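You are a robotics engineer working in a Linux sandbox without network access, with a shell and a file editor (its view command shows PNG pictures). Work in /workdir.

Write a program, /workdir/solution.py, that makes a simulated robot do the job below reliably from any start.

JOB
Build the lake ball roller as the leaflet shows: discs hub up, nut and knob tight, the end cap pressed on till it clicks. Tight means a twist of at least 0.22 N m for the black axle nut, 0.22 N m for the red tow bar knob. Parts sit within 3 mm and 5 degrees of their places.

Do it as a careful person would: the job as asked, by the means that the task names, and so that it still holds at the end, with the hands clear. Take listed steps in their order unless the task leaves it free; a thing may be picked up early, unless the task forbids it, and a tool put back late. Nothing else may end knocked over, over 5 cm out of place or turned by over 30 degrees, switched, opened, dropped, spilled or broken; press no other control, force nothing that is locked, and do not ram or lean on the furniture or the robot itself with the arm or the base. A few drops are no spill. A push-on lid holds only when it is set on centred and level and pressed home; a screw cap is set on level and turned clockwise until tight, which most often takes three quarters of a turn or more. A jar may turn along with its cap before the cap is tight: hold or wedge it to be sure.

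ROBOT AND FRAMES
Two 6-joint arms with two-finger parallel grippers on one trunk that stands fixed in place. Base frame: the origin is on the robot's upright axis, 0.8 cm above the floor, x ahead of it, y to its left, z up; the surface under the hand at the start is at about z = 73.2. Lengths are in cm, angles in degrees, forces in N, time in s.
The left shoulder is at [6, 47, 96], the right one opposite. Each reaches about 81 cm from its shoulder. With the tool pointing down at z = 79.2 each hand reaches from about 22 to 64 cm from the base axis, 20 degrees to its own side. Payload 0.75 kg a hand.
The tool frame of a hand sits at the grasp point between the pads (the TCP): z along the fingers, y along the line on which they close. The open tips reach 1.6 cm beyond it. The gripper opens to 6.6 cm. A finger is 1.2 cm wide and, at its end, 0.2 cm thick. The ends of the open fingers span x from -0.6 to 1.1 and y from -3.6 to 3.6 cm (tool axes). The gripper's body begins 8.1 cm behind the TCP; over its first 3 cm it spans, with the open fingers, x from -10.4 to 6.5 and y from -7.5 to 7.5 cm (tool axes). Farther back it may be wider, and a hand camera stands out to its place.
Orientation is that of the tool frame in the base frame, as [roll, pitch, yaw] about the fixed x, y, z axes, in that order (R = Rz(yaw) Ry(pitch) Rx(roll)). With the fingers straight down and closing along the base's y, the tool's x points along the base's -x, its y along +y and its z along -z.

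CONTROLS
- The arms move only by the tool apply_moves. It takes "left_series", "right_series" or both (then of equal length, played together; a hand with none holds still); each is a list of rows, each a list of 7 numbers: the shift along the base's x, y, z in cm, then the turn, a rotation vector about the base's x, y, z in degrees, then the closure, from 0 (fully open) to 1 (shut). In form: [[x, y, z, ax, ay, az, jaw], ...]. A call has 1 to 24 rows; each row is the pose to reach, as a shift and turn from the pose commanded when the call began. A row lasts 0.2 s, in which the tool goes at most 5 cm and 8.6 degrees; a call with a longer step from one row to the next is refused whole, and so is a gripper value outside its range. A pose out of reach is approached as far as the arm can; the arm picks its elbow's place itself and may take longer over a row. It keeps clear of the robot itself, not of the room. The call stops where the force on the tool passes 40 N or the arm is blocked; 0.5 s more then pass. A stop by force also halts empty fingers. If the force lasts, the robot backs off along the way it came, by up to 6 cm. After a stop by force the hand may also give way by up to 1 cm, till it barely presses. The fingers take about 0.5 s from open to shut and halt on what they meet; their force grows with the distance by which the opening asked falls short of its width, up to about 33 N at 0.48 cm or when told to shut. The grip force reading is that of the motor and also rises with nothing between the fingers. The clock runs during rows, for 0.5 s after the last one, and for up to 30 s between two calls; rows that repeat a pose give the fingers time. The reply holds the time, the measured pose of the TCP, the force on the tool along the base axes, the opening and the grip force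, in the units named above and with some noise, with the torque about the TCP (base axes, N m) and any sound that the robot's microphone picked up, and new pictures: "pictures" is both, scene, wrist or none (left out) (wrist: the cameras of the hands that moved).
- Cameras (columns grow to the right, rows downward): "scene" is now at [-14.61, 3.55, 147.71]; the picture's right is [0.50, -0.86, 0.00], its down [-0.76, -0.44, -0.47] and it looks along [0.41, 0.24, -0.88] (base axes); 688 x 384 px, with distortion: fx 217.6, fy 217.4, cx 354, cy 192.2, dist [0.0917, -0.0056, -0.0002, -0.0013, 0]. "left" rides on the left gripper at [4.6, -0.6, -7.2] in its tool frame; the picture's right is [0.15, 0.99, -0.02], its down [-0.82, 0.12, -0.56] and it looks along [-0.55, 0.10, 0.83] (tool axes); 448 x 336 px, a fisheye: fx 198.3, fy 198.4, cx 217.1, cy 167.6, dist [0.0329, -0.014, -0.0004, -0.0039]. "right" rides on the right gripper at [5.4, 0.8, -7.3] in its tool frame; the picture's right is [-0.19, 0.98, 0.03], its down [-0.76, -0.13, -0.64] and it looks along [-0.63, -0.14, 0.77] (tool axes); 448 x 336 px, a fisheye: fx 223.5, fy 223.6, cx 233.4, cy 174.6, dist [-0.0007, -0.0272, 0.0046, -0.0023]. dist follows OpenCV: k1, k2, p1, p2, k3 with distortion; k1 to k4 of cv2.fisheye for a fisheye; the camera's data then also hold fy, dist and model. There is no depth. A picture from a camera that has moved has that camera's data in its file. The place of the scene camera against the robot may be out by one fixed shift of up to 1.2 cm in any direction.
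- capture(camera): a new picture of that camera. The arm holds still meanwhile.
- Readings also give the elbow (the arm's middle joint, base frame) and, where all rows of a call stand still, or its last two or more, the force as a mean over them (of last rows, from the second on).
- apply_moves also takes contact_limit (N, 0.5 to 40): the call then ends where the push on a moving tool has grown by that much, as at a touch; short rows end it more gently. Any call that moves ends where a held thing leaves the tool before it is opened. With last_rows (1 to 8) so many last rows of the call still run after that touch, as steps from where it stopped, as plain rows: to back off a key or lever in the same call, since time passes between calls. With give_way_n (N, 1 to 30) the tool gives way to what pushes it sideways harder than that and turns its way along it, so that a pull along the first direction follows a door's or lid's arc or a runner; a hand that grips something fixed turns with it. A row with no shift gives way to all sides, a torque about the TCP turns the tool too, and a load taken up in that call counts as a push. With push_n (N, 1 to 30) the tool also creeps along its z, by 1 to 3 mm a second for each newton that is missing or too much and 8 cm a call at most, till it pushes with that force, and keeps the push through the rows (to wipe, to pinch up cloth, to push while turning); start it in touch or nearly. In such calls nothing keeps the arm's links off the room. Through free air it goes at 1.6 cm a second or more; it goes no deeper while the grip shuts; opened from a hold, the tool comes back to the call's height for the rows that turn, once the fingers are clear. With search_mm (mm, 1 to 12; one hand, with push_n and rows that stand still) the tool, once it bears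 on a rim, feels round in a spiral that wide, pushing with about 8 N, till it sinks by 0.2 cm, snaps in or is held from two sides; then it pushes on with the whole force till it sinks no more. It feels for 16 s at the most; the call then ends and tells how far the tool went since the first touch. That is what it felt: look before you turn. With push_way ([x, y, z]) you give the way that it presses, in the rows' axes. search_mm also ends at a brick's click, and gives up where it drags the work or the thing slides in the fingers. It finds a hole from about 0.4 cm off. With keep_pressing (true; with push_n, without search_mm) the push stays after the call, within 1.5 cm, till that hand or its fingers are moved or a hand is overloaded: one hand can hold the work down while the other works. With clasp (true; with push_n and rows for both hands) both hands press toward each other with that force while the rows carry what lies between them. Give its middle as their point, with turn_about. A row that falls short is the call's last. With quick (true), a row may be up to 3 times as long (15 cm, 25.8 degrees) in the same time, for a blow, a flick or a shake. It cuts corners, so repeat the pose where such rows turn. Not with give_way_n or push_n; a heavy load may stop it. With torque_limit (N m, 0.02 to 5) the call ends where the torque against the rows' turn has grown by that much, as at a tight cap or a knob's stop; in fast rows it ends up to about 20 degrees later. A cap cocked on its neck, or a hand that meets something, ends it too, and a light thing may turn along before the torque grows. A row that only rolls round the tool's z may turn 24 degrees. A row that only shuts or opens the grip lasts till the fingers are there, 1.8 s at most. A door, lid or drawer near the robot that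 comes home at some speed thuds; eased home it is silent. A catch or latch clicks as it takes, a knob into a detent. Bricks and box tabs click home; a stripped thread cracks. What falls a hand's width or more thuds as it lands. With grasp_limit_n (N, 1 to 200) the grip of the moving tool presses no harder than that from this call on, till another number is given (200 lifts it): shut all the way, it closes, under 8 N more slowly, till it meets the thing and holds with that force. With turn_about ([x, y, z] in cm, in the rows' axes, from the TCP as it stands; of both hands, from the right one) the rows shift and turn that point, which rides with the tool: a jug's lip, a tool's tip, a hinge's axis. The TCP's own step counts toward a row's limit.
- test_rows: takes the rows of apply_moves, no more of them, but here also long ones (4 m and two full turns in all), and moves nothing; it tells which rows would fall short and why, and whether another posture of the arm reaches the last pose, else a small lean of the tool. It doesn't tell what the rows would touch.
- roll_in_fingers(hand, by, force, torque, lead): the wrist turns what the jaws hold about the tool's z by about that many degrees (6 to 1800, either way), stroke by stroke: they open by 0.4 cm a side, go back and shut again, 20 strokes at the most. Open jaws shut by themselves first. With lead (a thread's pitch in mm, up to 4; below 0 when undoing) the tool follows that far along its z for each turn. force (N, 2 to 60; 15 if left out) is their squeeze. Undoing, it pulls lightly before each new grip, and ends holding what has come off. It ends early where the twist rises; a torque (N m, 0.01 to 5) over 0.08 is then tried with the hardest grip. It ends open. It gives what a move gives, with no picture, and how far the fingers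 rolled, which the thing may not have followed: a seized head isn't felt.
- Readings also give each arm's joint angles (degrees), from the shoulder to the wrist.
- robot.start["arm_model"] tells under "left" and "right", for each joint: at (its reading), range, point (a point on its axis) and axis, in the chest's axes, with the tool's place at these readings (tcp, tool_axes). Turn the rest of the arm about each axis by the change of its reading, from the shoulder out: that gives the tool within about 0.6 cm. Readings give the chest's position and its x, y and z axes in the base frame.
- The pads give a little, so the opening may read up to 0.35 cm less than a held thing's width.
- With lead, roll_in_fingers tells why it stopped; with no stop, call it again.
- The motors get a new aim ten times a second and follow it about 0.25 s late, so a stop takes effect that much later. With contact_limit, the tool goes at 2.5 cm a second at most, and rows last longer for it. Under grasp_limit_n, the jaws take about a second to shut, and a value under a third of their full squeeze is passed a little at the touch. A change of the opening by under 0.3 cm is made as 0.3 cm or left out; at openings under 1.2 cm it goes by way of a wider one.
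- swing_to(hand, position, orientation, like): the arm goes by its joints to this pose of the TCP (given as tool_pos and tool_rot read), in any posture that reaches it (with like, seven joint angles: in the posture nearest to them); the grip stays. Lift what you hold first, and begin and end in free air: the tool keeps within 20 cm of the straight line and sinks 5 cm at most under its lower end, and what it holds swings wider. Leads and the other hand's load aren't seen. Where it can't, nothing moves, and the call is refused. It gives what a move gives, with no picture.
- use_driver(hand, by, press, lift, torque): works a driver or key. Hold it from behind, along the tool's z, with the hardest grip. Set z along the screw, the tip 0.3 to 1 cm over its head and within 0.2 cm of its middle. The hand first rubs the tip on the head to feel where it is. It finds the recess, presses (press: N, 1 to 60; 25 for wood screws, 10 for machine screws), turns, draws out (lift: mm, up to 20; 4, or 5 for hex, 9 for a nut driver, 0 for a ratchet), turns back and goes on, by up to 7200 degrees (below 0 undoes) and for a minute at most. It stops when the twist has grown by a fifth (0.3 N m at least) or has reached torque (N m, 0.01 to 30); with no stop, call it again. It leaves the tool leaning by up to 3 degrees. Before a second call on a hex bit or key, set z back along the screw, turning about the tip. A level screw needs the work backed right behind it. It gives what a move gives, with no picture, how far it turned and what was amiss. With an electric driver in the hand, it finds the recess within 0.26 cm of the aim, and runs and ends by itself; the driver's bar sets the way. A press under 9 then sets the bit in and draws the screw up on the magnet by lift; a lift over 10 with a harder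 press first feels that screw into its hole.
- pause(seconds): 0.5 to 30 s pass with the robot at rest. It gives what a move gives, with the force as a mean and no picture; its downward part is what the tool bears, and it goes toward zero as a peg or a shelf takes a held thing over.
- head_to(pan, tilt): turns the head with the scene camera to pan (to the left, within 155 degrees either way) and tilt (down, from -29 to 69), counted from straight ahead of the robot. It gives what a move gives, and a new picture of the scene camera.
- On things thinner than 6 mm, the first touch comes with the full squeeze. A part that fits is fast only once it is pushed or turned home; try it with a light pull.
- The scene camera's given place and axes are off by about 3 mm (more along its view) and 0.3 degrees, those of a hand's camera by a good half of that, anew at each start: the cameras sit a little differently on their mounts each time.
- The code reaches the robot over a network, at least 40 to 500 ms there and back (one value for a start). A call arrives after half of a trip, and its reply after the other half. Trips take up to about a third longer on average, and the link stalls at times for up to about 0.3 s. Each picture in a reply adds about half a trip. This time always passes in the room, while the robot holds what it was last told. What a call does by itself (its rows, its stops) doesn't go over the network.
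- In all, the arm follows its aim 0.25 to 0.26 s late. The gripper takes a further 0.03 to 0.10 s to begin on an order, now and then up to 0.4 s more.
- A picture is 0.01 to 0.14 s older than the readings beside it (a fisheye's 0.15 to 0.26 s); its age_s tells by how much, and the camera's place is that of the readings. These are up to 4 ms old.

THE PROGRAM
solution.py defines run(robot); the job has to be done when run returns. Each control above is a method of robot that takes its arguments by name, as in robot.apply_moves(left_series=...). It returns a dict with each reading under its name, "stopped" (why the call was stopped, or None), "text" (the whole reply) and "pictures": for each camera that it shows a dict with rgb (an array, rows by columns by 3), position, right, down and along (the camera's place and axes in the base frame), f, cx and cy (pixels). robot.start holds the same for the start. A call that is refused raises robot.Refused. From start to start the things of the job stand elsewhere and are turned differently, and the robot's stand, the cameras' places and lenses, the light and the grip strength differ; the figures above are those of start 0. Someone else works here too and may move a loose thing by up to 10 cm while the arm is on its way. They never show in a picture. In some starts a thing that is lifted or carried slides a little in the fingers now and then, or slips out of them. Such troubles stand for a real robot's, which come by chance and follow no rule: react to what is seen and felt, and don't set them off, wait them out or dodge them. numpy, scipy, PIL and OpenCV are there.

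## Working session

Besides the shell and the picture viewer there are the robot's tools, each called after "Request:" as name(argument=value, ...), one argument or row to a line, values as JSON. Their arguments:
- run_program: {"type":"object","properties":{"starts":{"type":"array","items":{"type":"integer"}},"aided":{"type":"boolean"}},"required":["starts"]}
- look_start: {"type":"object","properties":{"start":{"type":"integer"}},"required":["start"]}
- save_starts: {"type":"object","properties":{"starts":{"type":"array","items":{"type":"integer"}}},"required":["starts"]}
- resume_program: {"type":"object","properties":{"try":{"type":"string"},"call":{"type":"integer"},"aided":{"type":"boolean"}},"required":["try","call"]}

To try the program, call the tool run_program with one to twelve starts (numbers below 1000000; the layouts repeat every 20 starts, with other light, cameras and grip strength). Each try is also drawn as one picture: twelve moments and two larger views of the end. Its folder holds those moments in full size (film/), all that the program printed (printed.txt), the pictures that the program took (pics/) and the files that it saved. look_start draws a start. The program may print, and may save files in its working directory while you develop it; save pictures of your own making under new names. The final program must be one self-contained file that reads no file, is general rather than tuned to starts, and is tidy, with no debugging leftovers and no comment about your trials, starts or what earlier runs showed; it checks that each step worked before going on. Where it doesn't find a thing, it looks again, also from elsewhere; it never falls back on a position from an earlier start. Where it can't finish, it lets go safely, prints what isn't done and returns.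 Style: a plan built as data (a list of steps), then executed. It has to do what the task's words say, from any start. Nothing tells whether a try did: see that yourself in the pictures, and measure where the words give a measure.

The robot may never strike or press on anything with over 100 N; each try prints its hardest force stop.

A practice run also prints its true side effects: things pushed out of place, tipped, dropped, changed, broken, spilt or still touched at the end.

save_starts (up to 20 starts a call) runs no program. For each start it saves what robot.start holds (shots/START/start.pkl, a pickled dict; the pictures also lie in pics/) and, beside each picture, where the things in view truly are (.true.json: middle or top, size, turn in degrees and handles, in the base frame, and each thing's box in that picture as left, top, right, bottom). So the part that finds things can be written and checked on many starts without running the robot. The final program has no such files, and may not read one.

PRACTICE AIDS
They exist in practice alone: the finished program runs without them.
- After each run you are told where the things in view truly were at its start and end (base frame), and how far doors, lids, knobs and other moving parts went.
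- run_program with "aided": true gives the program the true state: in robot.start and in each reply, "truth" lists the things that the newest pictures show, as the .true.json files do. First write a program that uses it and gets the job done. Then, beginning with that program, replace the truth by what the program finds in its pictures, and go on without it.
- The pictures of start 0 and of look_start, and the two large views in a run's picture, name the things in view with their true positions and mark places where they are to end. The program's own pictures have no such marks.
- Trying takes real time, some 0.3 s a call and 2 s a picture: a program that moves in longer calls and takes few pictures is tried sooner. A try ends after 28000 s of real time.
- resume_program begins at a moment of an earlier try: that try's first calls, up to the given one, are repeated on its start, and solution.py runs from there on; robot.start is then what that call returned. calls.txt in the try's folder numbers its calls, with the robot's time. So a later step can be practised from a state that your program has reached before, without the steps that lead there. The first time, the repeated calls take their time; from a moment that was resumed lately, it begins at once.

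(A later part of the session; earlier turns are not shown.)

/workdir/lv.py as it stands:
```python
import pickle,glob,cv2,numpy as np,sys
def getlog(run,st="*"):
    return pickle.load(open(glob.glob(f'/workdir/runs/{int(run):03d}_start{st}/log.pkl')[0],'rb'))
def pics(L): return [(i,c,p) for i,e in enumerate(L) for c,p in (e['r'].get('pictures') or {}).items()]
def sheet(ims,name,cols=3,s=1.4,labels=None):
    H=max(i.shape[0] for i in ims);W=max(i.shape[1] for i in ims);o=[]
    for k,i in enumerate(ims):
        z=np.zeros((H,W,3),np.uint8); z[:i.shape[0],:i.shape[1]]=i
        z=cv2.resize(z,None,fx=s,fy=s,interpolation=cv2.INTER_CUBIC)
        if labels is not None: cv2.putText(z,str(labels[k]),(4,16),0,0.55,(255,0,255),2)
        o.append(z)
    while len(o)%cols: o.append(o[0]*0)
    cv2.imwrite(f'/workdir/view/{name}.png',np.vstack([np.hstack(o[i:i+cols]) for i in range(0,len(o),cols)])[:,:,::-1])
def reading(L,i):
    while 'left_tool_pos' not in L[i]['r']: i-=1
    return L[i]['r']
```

```bash
cd /workdir && ls && wc -l src/*.py logwrap.py dev.py lv.py
```

```text
cal.pkl
calib0.py
calib1.py
col.pkl
dev.py
exp.py
explib.py
geo.py
kin.py
lagfit.py
logwrap.py
lv.py
mont.py
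pics
pnp.py
runs
shots
solution.py
src
start0
t_col.py
t_face.py
t_fp.py
t_map.py
t_rod.py
t_shape.py
view
views0.pkl
  154 src/a_geometry.py
  341 src/b_vision.py
  165 src/c_map.py
  110 src/d_plan.py
  175 src/e_hand.py
  344 src/f_job.py
   20 src/g_plan.py
   40 logwrap.py
   26 dev.py
   16 lv.py
 1391 total
```

```bash
cd /workdir && cat src/a_geometry.py src/b_vision.py
```

```text
from dataclasses import dataclass, field

import cv2
import numpy as np
from scipy.ndimage import map_coordinates
from scipy.spatial.transform import Rotation

# ---------------------------------------------------------------------------------------------
# Geometry (cm and degrees; a pose is a 4 x 4 matrix)
# ---------------------------------------------------------------------------------------------

UP = np.array([0.0, 0.0, 1.0])
DEG = np.pi / 180


def rot_y(angle):
    c, s = np.cos(angle * DEG), np.sin(angle * DEG)
    return np.array([[c, 0, s], [0, 1, 0], [-s, 0, c]])


def rot_z(angle):
    c, s = np.cos(angle * DEG), np.sin(angle * DEG)
    return np.array([[c, -s, 0], [s, c, 0], [0, 0, 1]])


def rot(vector):
    return cv2.Rodrigues(np.asarray(vector, float) * DEG)[0]


def rot_vector(matrix):
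    return Rotation.from_matrix(matrix).as_rotvec(degrees=True)


def pose_of(position, axes=np.eye(3)):
    pose = np.eye(4)
    pose[:3, :3], pose[:3, 3] = axes, position
    return pose


def shifted(pose, shift):
    return pose_of(pose[:3, 3] + shift, pose[:3, :3])


def carry(pose, points):
    return np.asarray(points, float) @ pose[:3, :3].T + pose[:3, 3]


def unit(vectors):
    return vectors / (np.linalg.norm(vectors, axis=-1, keepdims=True) + 1e-12)


def wrap(angle, period=360):
    return (angle + period / 2) % period - period / 2


def heading(vector):
    return np.arctan2(vector[1], vector[0]) / DEG


def gap(a, b):
    """Distance in plan view."""
    return float(np.hypot(a[0] - b[0], a[1] - b[1]))


def leaning(azimuth, lean):
    """Tool axes with the fingers leaning from straight down toward an azimuth, camera on top."""
    return rot_z(azimuth) @ rot_y(180 - lean) @ rot_z(180)


def ring(radius, z, count=36):
    angles = np.arange(count) * 2 * np.pi / count
    return np.c_[radius * np.cos(angles), radius * np.sin(angles), np.full(count, float(z))]


def block(length, width, *heights):
    return np.array([[x * length / 2, y * width / 2, z] for z in heights for x in (-1, 1) for y in (-1, 1)])


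class Arm:
    """Kinematics of one arm, as its motors read it and as the cameras show it to be."""

    UPPER, FORE, TOOL, KINK = 30.594, 30.0, 20.0, 11.2
    LOW = np.array([-170, -95, 24, -168, 18, -170])
    HIGH = np.array([170, 67, 165, 168, 122, 170])
    # Spread of the unknown errors: joint offsets, sag per N m, tool shift and turn, base shift and turn.
    SPREAD = np.r_[[1.2] * 6, 0.4, 0.5, 1.0, 1.0, [0.35] * 3, 1.5, 1.5, 3.0, [0.5] * 3, [0.3] * 3]

    def __init__(self, name, shoulder):
        self.name, self.shoulder = name, np.asarray(shoulder, float)
        self.sense = -np.sign(self.shoulder[1])
        self.error = np.zeros(len(self.SPREAD))

    def chain(self, q):
        """Elbow, wrist, tool pose and joint axes at the joint angles q."""
        base = rot_z(self.sense * q[0])
        fore = base @ rot_y(q[1] + q[2])
        roll = fore @ rot_z(self.sense * q[3])
        tool = roll @ rot_y(q[4]) @ rot_z(self.sense * q[5])
        elbow = self.shoulder + base @ rot_y(q[1] + self.KINK)[:, 2] * self.UPPER
        wrist = elbow + fore[:, 2] * self.FORE
        axes = np.array([self.sense * UP, base[:, 1], base[:, 1], self.sense * fore[:, 2], roll[:, 1],
                         self.sense * tool[:, 2]])
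        return elbow, wrist, pose_of(wrist + tool[:, 2] * self.TOOL, tool), axes

    def read_pose(self, q):
        return self.chain(q)[2]

    def read_joints(self, pose):
        """Joint angles that read as this pose; the arm is stretched where it is out of reach."""
        way = pose[:3, 3] - pose[:3, 2] * self.TOOL - self.shoulder
        bend = np.arccos(np.clip((way @ way - self.UPPER ** 2 - self.FORE ** 2) / (2 * self.UPPER * self.FORE), -1, 1))
        upper = np.arctan2(np.hypot(*way[:2]), way[2]) \
            - np.arctan2(self.FORE * np.sin(bend), self.UPPER + self.FORE * np.cos(bend))
        m = (rot_z(heading(way)) @ rot_y((upper + bend) / DEG)).T @ pose[:3, :3]
        return np.array([self.sense * heading(way), upper / DEG - self.KINK, bend / DEG + self.KINK,
                         self.sense * heading(m[:, 2]), np.arccos(np.clip(m[2, 2], -1, 1)) / DEG,
                         self.sense * heading([-m[2, 0], m[2, 1]])])

    def levers(self, q):
        """Jacobian of the tool (cm and degrees a degree) and the weight's torque on each joint (N m)."""
        elbow, wrist, tool, axes = self.chain(q)
        joints = np.array([self.shoulder, self.shoulder, elbow, wrist, wrist, wrist])
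        masses = np.array([(self.shoulder + elbow) / 2, (elbow + wrist) / 2, wrist + tool[:3, :3] @ [-0.8, 0, 7]])
        borne = np.array([[.8, .8, .9], [.8, .8, .9], [0, .8, .9], [0, 0, .9], [0, 0, .9], [0, 0, .9]])
        arms = borne @ masses - borne.sum(1)[:, None] * joints
        torque = 0.0981 * (arms[:, 0] * axes[:, 1] - arms[:, 1] * axes[:, 0])
        return np.vstack([np.cross(axes, tool[:3, 3] - joints).T * DEG, axes.T]), torque

    def true_pose(self, q, torque=None):
        e = self.error
        torque = self.levers(q)[1] if torque is None else torque
        tool = self.read_pose(q + e[:6] + np.r_[0, e[6:10], 0] * torque) @ pose_of(e[10:13], rot(e[13:16]))
        turn = rot(e[19:])
        return pose_of(self.shoulder + e[16:19] - turn @ self.shoulder, turn) @ tool

    def sensitivity(self, q):
        """How the true pose shifts and turns with each of the errors."""
        jacobian, torque = self.levers(q)
        tool, none, eye = self.read_pose(q), np.zeros((3, 3)), np.eye(3)
        swing = np.cross(eye, tool[:3, 3] - self.shoulder).T * DEG
        return np.hstack([jacobian, (jacobian * torque)[:, 1:5],
                          np.block([[tool[:3, :3], none, eye, swing], [none, tool[:3, :3], none, eye]])])

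    def joints(self, pose, spare=0.0):
        """Joint readings at which the tool truly has this pose, or None where it cannot."""
        aim = pose
        for _ in range(3):
            q = self.read_joints(aim)
            if q[2] < self.KINK + 1:
                return None
            aim = aim @ np.linalg.inv(self.true_pose(q)) @ pose
        q = self.read_joints(aim)
        return q if np.all((q > self.LOW + spare) & (q < self.HIGH - spare)) else None


# ---------------------------------------------------------------------------------------------
# Vision: outlines of known shapes are fitted to the pictures
# ---------------------------------------------------------------------------------------------

@dataclass(frozen=True, eq=False)
class Kind:
    """A kind of thing, standing upright with the middle of its foot at the origin."""
    name: str
    colour: str
    count: int
    radius: float
    height: float
    body: np.ndarray            # corners of the convex piece that shows in its colour
    face: tuple = ()            # contours that show from close above
    span: float = 0.0           # width at which the fingers take it
    grip: float = 0.0           # height of the fingertips on it
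    period: float = 0.0         # turn that brings it onto itself, where it is not round
    rest: float = 0.0           # height of the stand that it starts on

    @property
    def middle(self):
        return np.array([0, 0, self.body[:, 2].mean()])


def drum(radius, *heights):
    return np.vstack([ring(radius, z) for z in heights])


def washer(outer, inner, z):
    return ring(outer, z, 48), ring(inner, z, 32)


def star(z):
    """Six rounded lobes, one of them along x."""
    lobes = 1.42 + 0.33 * np.cos(np.arange(72) * np.pi / 12) ** 2
    return ring(1, z, 72) * np.c_[lobes, lobes, np.ones(72)]


ROD_SPAN = 9.3
DISC = dict(radius=5.5, height=1.7, body=drum(5.5, 0.05, 0.4), face=washer(1.6, 0.65, 1.7), span=3.2, grip=0.6)
STAR = dict(radius=1.75, height=2.1, body=np.vstack([star(0.9), star(1.9)]), span=3.1, grip=0.7, period=60)
BAR_FACE = (*(ring(0.45, 0.8, 24) + [x, 0, 0] for x in (-ROD_SPAN / 2, ROD_SPAN / 2)),
            np.vstack([np.linspace(a, b, 12)[1:-1] for a, b in block(15.2, 4, 0.8)[[[0, 1], [1, 3], [3, 2], [2, 0]]]]))

ORANGE = Kind('orange disc', 'warm', 2, **DISC)
GREEN = Kind('green disc', 'green', 3, **DISC)
BUSH = Kind('white bush', 'white', 2, 1.4, 1.2, drum(1.4, 1.2), washer(1.4, 0.63, 1.2), 2.8, 0.2)
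SPACER = Kind('black spacer', 'black', 4, 1.2, 2.6, drum(1.17, 0, 2.6), washer(1.2, 0.68, 2.6), 2.4, 0.7)
BOBBIN = Kind('yellow bobbin', 'yellow', 1, 1.7, 2.4, drum(1.7, 0, 2.4), washer(1.7, 0.65, 2.4), 3.4, 0.2)
SLEEVE = Kind('grey sleeve', 'grey', 2, 1.0, 9.55, drum(0.97, 0.1, 9.45), washer(1.0, 0.68, 9.55), 2.0, 6.0, rest=1.0)
BAR = Kind('side bar', 'white', 1, 7.9, 0.8, block(15.2, 4, 0.8), BAR_FACE, 4.0, 0.05, period=180, rest=1.5)
NUT = Kind('black axle nut', 'black', 1, face=(star(2.0), ring(0.35, 2.1, 20)), **STAR)
KNOB = Kind('red tow bar knob', 'warm', 1, face=(star(2.0),), **STAR)
CAP = Kind('blue end cap', 'blue', 1, 0.8, 1.5, drum(0.8, 0, 1.3), (ring(0.8, 1.2), ring(0.5, 1.5, 24)), 1.6, 0.3)
CLAMP = Kind('clamp', 'blue', 2, 2.2, 1.6, block(3.7, 2.7, 0, 1.43), period=180)
KINDS = (ORANGE, GREEN, BUSH, SPACER, BOBBIN, SLEEVE, BAR, NUT, KNOB, CAP, CLAMP)


@dataclass
class Sighting:
    kind: Kind
    pose: np.ndarray
    scale: float                # apparent size over the known one
    support: float              # share of the outline that lies on an edge
    pixel: np.ndarray
    rim: np.ndarray = None      # its outline in the picture
    quality: float = 0.0


class View:
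    """One picture: its lens, its place and its colours."""

    def __init__(self, picture, arm=None, q=None):
        self.rgb = np.asarray(picture['rgb'])
        self.size = np.array(self.rgb.shape[1::-1])
        self.focal = np.array([picture['f'], picture['fy']])
        self.centre = np.array([picture['cx'], picture['cy']])
        self.dist, self.fisheye = np.array(picture['dist'], float), picture['model'] == 'fisheye'
        axes = np.array([picture['right'], picture['down'], picture['along']], float).T
        self.given = self.pose = pose_of(picture['position'], Rotation.from_matrix(axes).as_matrix())
        self.arm, self.q = arm, q
        self.sightings, self.colours, self.image, self.wood = [], {}, None, None
        if arm:
            self.mount = np.linalg.inv(arm.read_pose(q)) @ self.given
            self.torque, self.sensitivity = arm.levers(q)[1], arm.sensitivity(q)
            self.pose = arm.true_pose(q) @ self.mount

    @property
    def eye(self):
        return self.pose[:3, 3]

    @property
    def tool(self):
        return self.pose @ np.linalg.inv(self.mount)

    def project(self, points):
        c, k = (np.asarray(points, float) - self.eye) @ self.pose[:3, :3], self.dist
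        if self.fisheye:
            r = np.hypot(c[..., :1], c[..., 1:2]) + 1e-12
            t = np.minimum(np.arctan2(r, c[..., 2:]), 1.5)
            flat = c[..., :2] / r * t * np.polyval([*k[3::-1], 1], t * t)
        else:
            n = c[..., :2] / np.maximum(c[..., 2:], 1e-3)
            r2 = np.minimum((n * n).sum(-1, keepdims=True), 5)
            flat = n * (1 + r2 * (k[0] + r2 * (k[1] + r2 * k[4])) + 2 * n @ k[3:1:-1, None]) + r2 * k[3:1:-1]
        return flat * self.focal + self.centre

    def rays(self, pixels):
        pixels = np.asarray(pixels, float)
        flat = (pixels.reshape(-1, 2) - self.centre) / self.focal
        if self.fisheye:
            r = np.linalg.norm(flat, axis=1, keepdims=True)
            t = np.minimum(r, 1.5)
            for _ in range(8):
                t = np.minimum(r / np.polyval([*self.dist[3::-1], 1], t * t), 1.5)
            ways = np.c_[unit(flat) * np.sin(t), np.cos(t)]
        else:
            flat = cv2.undistortPointsIter(flat[:, None], np.eye(3), self.dist, None, None, (3, 40, 1e-8))
            ways = unit(np.c_[flat[:, 0], np.ones(len(flat))])
        return (ways @ self.pose[:3, :3].T).reshape(*pixels.shape[:-1], 3)

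    def on_level(self, pixels, z):
        ways = self.rays(pixels)
        return self.eye + ways * ((z - self.eye[2]) / np.minimum(ways[..., 2:], -1e-3))

    def inside(self, pixels, border=2):
        return np.all((pixels >= border) & (pixels <= self.size - 1 - border), axis=-1)

    def sample(self, image, pixels):
        at = [pixels[..., 1], pixels[..., 0]]
        if image.ndim == 2:
            return map_coordinates(image.astype('f4'), at, order=1, mode='nearest')
        return np.stack([map_coordinates(image[..., i], at, order=1, mode='nearest') for i in range(3)], -1)

    def sort_colours(self, table):
        """Sorts the pixels by colour, measured against that of the table's wood."""
        self.image = cv2.GaussianBlur(self.rgb.astype('f4'), (0, 0), 0.6)
        logs = np.log(cv2.GaussianBlur(self.rgb.astype('f4'), (0, 0), 0.8) + 12)
        tone = np.dstack([logs[..., 0] - logs[..., 1], logs[..., 2] - logs[..., 1], logs @ np.float32([.3, .6, .1])])
        spots = self.project(np.stack(np.meshgrid(np.arange(24, 70.), np.arange(-35, 70.), [table]), -1).reshape(-1, 3))
        tones = self.sample(tone, spots[self.inside(spots)])
        tones = tones[(tones[:, 0] - tones[:, 1] > 0.15) & (abs(tones[:, 0] - 0.2) < 0.3) & (tones[:, 2] > 4.2)]
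        wood = np.median(tones, 0) if len(tones) > 20 else np.array([0.2, -0.3, 5.0])
        red, blue, light = np.moveaxis(tone, 2, 0)
        redder, bluer, lighter = np.moveaxis(tone - wood, 2, 0)
        paler = (bluer - redder) / (wood[0] - wood[1])
        self.wood = (abs(redder) < 0.14) & (abs(bluer) < 0.25) & (lighter > -0.9) & (paler < 0.45)
        share = self.wood.astype('f4')
        lighter = lighter - cv2.blur(share * lighter.astype('f4'), (61, 61)) / (cv2.blur(share, (61, 61)) + 0.05)
        self.wood &= lighter > -0.5
        self.tone, self.woodtone = tone, wood
        self.wood_rgb = np.median(self.image[self.wood], 0) if self.wood.any() else np.full(3, 128.0)
        neutral = (blue - red < 0.3) & (red > -0.28)
        self.colours = {
            'green': [(red < -0.3) & (blue < 0.0) & (lighter > -1.2)],
            'blue': [(blue - red > level) & (blue > -0.15) & (lighter > -1.1) & (lighter < 0) for level in (0.15, 0.35)],
            'warm': [(redder > level) & (lighter > -1.1) for level in (0.14, 0.3)],
            'yellow': [(bluer < level) & (redder < 0.12) & (red > -0.2) & (lighter > -0.6) for level in (-0.12, -0.3, -0.6)],
            'black': [(lighter < level) & (red > -0.3) & (redder < 0.25) for level in (-0.35, -0.55, -0.85)],
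            'white': [(paler > 0.5) & neutral & (lighter > level) for level in (-0.15, 0.12)],
            'grey': [(paler > level) & neutral & (lighter < 0.2) & (lighter > -1.0) for level in (0.35, 0.6)],
        }

    def outline(self, corners, step=2.5):
        """Points around the silhouette of a convex body, with their outward normals in the picture."""
        ways = corners - self.eye
        along = unit(ways.mean(0))
        across = unit(np.cross(along, self.pose[:3, 1]))
        flat = ways @ np.c_[across, np.cross(along, across)] / np.maximum(ways @ along, 0.1)[:, None]
        hull = corners[cv2.convexHull(flat.astype('f4') * 1000, returnPoints=False)[:, 0]]
        hull = np.vstack([hull, hull[:1]])
        run = np.r_[0, np.cumsum(np.linalg.norm(np.diff(self.project(hull), axis=0), axis=1))]
        count = int(np.clip(run[-1] / step, 20, 90))
        marks = (np.arange(count) + 0.5) * run[-1] / count
        points, before, after = (np.stack([np.interp((marks + d) % run[-1], run, hull[:, i]) for i in range(3)], 1)
                                 for d in (0, -0.7, 0.7))
        normals = unit(self.project(after) - self.project(before))[:, ::-1] * [1, -1]
        outward = ((self.project(points) - self.project(corners.mean(0))) * normals).sum()
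        return points, normals * np.sign(outward)

    def edges(self, pixels, normals, reach, colour=None):
        """Nearest strong edge along each normal: its offset and strength. Given a colour, only steps out of it."""
        steps = np.arange(-reach - 1, reach + 1.01, 0.25)
        lines = pixels[:, None] + steps[:, None] * normals[:, None]
        values = self.sample(self.image, lines)
        jumps = np.linalg.norm(values[:, 6:] - values[:, :-6], axis=2)
        if colour is not None:
            unlike = np.linalg.norm(values - colour, axis=2)
            jumps = np.where(unlike[:, 6:] > unlike[:, :-6], jumps, 0)
        steps, rows = steps[3:-3], np.arange(len(pixels))
        peaks = np.pad((jumps[:, 1:-1] >= jumps[:, 2:]) & (jumps[:, 1:-1] > jumps[:, :-2]), ((0, 0), (1, 1)))
        best = np.clip((jumps * peaks * np.exp(-0.5 * (steps / reach) ** 2)).argmax(1), 1, len(steps) - 2)
        low, top, high = (jumps[rows, best + i] for i in (-1, 0, 1))
        offsets = steps[best] + 0.25 * np.clip((low - high) / (2 * (low - 2 * top + high) - 1e-9), -1, 1)
        return offsets, top * peaks[rows, best] * self.inside(pixels)

    def fit(self, kind, pose, colour, reaches=(3, 2, 1.5)):
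        """Shifts, turns and scales a thing until its outline lies on the picture's edges."""
        pose, scale = pose.copy(), 1.0
        for reach in reaches:
            middle = carry(pose, kind.middle)
            points, normals = self.outline(middle + scale * (carry(pose, kind.body) - middle))
            pixels = self.project(points)
            offsets, strength = self.edges(pixels, normals, reach, colour)
            arms = points - middle
            moves = [np.eye(3)[0], np.eye(3)[1], arms, np.cross(UP, arms) * bool(kind.period)]
            slopes = np.stack([((self.project(points + 1e-3 * m) - pixels) * normals).sum(1) * 1e3 for m in moves], 1)
            change = robust_fit(slopes, offsets, strength > 7, np.array([0.1, 0.1, 5, 3]))
            pose = pose_of(pose[:3, 3] + [*change[:2], 0], rot_z(change[3] / DEG) @ pose[:3, :3])
            scale *= 1 + change[2]
        tolerance = 0.6 + 0.02 * np.ptp(pixels, axis=0).min()
        sharp = strength > max(7, 0.12 * np.linalg.norm(self.wood_rgb - colour))
        support = np.mean(sharp & (abs(slopes @ change - offsets) < tolerance))
        return Sighting(kind, pose, scale, support, self.project(carry(pose, kind.middle)))

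    def seek_face(self, face, pose, reach, rises=(0.0,), turns=(0.0,)):
        """Of the poses within reach of this one, that at which a face's contours lie best on edges."""
        slopes = [cv2.Sobel(np.sqrt(self.image), cv2.CV_32F, *order) for order in ((1, 0), (0, 1))]
        tensor = np.dstack([(slopes[i] * slopes[j]).sum(2) for i, j in ((0, 0), (0, 1), (1, 1))])
        best = -1, pose
        for start in (shifted(pose @ pose_of(0, rot_z(turn)), rise * pose[:3, 2]) for rise in rises for turn in turns):
            points, pixels, normals = self.trace(face, start)
            middle = points.mean(0)
            per_cm = np.stack([self.project(middle + 0.5 * way) - self.project(middle - 0.5 * way) for way in start[:3, :2].T])
            count = int(reach * np.linalg.norm(per_cm, axis=1).max() / 1.3)
            shifts = np.mgrid[-count:count + 1, -count:count + 1].reshape(2, -1).T * reach / max(count, 1)
            shifts = shifts[np.hypot(*shifts.T) <= reach]
            at = np.clip(np.rint(pixels + (shifts @ per_cm)[:, None]).astype(int), 0, self.size - 1)
            local = tensor[at[..., 1], at[..., 0]]
            across = np.einsum('spk,pk->sp', local, np.c_[normals[:, 0] ** 2, 2 * normals.prod(1), normals[:, 1] ** 2])
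            score = (np.tanh(np.sqrt(abs(across)) / 5) * (2 * across / (local[..., 0] + local[..., 2] + 0.3) - 1)).mean(1)
            if score.max() > best[0]:
                best = score.max(), shifted(start, start[:3, :2] @ shifts[score.argmax()])
        return best[1]

    def trace(self, face, pose):
        """Points of closed contours, their pixels and their normals in the picture."""
        points = carry(pose, np.vstack(face))
        along = np.vstack([np.roll(contour, -1, 0) - np.roll(contour, 1, 0) for contour in face]) @ pose[:3, :3].T
        pixels = self.project(points)
        return points, pixels, unit(self.project(points + 0.01 * along) - pixels)[:, ::-1] * [1, -1]

    def fit_face(self, face, pose, rise=0.0, turn=0.0):
        """Fits contours to the edges; they may rise and turn by about so much. Gives the pose and its support."""
        moved = np.zeros(4)
        stiffness = np.array([0.1, 0.1, 2 / (rise ** 2 + 1e-6), 2 / ((turn * DEG) ** 2 + 1e-6)])
        for reach in (3, 2, 1.5, 1.5):
            points, pixels, normals = self.trace(face, pose)
            offsets, strength = self.edges(pixels, normals, reach)
            moves = [*pose[:3, :3].T, np.cross(pose[:3, 2], points - pose[:3, 3])]
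            slopes = np.stack([((self.project(points + 1e-3 * m) - pixels) * normals).sum(1) * 1e3 for m in moves], 1)
            change = robust_fit(slopes, offsets + slopes @ moved, strength > 4, stiffness) - moved
            moved += change
            pose = pose @ pose_of(change[:3], rot_z(change[3] / DEG))
        return pose, np.mean((strength > 4) & (abs(slopes @ change - offsets) < 0.9))

    def confirm(self, kind, pose, reach=3.0):
        """Fits a thing from a first guess; None unless shape, size and colour agree and it stands on wood."""
        rim = self.project(self.outline(carry(pose, kind.body))[0])
        if self.inside(rim).mean() < 0.6:
            return None
        within = inward(rim)
        owned = self.sample(self.colours[kind.colour][0], within) > 0.5
        if owned.mean() < 0.3:
            return None
        colour = np.median(self.sample(self.image, within[owned]), 0)
        starts = [pose @ pose_of(0, rot_z(turn)) for turn in ((0, 20, 40) if kind.period == 60 else (0,))]
        sighting = max((self.fit(kind, start, colour, (reach, reach, 2, 1.5)) for start in starts), key=lambda s: s.support)
        points, normals = self.outline(carry(sighting.pose, kind.body))
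        rim = self.project(points)
        span = np.sqrt(cv2.contourArea(rim.astype('f4')))
        if sighting.support < 0.6 or abs(np.log(sighting.scale)) > 0.07 + 1.2 / span:
            return None
        around = rim + normals * (2.5 + 0.04 * span)
        shares = np.array([[self.sample(mask, at).mean() for at in (inward(rim), around)] for mask in self.colours[kind.colour]])
        wood = self.sample(self.wood, around).mean()
        sighting.rim = rim.astype('f4')
        sighting.quality = sighting.support + np.mean(shares @ [0.5, -1]) + 0.5 * wood - 2 * abs(np.log(sighting.scale)) - 1
        stands_out = np.any((shares[:, 0] > 0.6) & (shares[:, 1] < 0.3))
        return sighting if stands_out and wood > 0.4 and sighting.quality > 0 else None

    def blobs(self, colour, least=6):
        for mask in self.colours[colour]:
            count, labels, stats, _ = cv2.connectedComponentsWithStats(mask.astype('u1'), connectivity=4)
            for label, (left, top, width, height, area) in enumerate(stats):
                if label and area >= least:
                    yield np.argwhere(labels[top:top + height, left:left + width] == label)[:, ::-1] + [left, top]

    def guess(self, blob, body, level):
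        """Pose of an upright body whose foot is at this level and which fills the blob, and its size in pixels."""
        middle = body.mean(0)
        foot = self.on_level(blob.mean(0), level + middle[2]) - middle
        if not (15 < foot[0] < 85 and -55 < foot[1] < 95) or gap(foot, self.eye) > 1.7 * (self.eye[2] - level):
            return None
        yaw = 90
        if np.ptp(body[:, 0]) > 2 * np.ptp(body[:, 1]):
            spots = self.on_level(blob[::1 + len(blob) // 300], level + middle[2])
            yaw = heading(np.linalg.eigh(np.cov(spots[:, :2].T))[1][:, 1])
        pose = pose_of(foot, rot_z(yaw))
        shape = cv2.moments(self.project(self.outline(carry(pose, body))[0]).astype('f4'))
        if not 0.3 * shape['m00'] < len(blob) < 2 * shape['m00']:
            return None
        centre = np.array([shape['m10'], shape['m01']]) / shape['m00']
        return shifted(pose, foot + middle - self.on_level(centre, level + middle[2])), np.sqrt(shape['m00'])

    def find(self, kinds, table, expected=()):
        """Things of these kinds that stand upright on the table; expected ones are (kind, pose)."""
        found = list(filter(None, (self.confirm(kind, pose, 2.5) for kind, pose in expected)))
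        clues = [(kind, kind.colour, kind.body) for kind in kinds]
        clues += [(SLEEVE, 'black', SLEEVE.face[1])] * (SLEEVE in kinds)
        blobs = {colour: list(self.blobs(colour)) for colour in {clue[1] for clue in clues}}
        for kind, colour, body in clues:
            for pose, span in filter(None, (self.guess(blob, body, table + kind.rest) for blob in blobs[colour])):
                if not any(s.kind is kind and gap(s.pose[:, 3], pose[:, 3]) < 0.5 * kind.radius and s.quality > 0.5 for s in found):
                    found += filter(None, [self.confirm(kind, pose, max(2.0, 0.12 * span))])
        kept = []
        for sighting in sorted(found, key=lambda s: -s.quality - 0.1 * np.log(cv2.contourArea(s.rim))):
            if not any(overlap(sighting, other) for other in kept):
                kept.append(sighting)
        return kept


def overlap(a, b):
    shared = cv2.intersectConvexConvex(cv2.convexHull(a.rim), cv2.convexHull(b.rim))[0]
    return shared > 0.45 * min(cv2.contourArea(a.rim), cv2.contourArea(b.rim))


def inward(rim):
    return np.vstack([rim + (rim.mean(0) - rim) * share for share in (0.2, 0.35)])


def robust_fit(slopes, values, usable, stiffness, spread=0.5):
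    """Least squares that gives little weight to outliers."""
    weights = usable * 1.0
    for share in (3, 2, 1, 1):
        weighted = slopes.T * weights
        result = np.linalg.solve(weighted @ slopes + np.diag(stiffness), weighted @ values)
        weights = usable / (1 + ((slopes @ result - values) / (spread * share)) ** 2)
    return result
```

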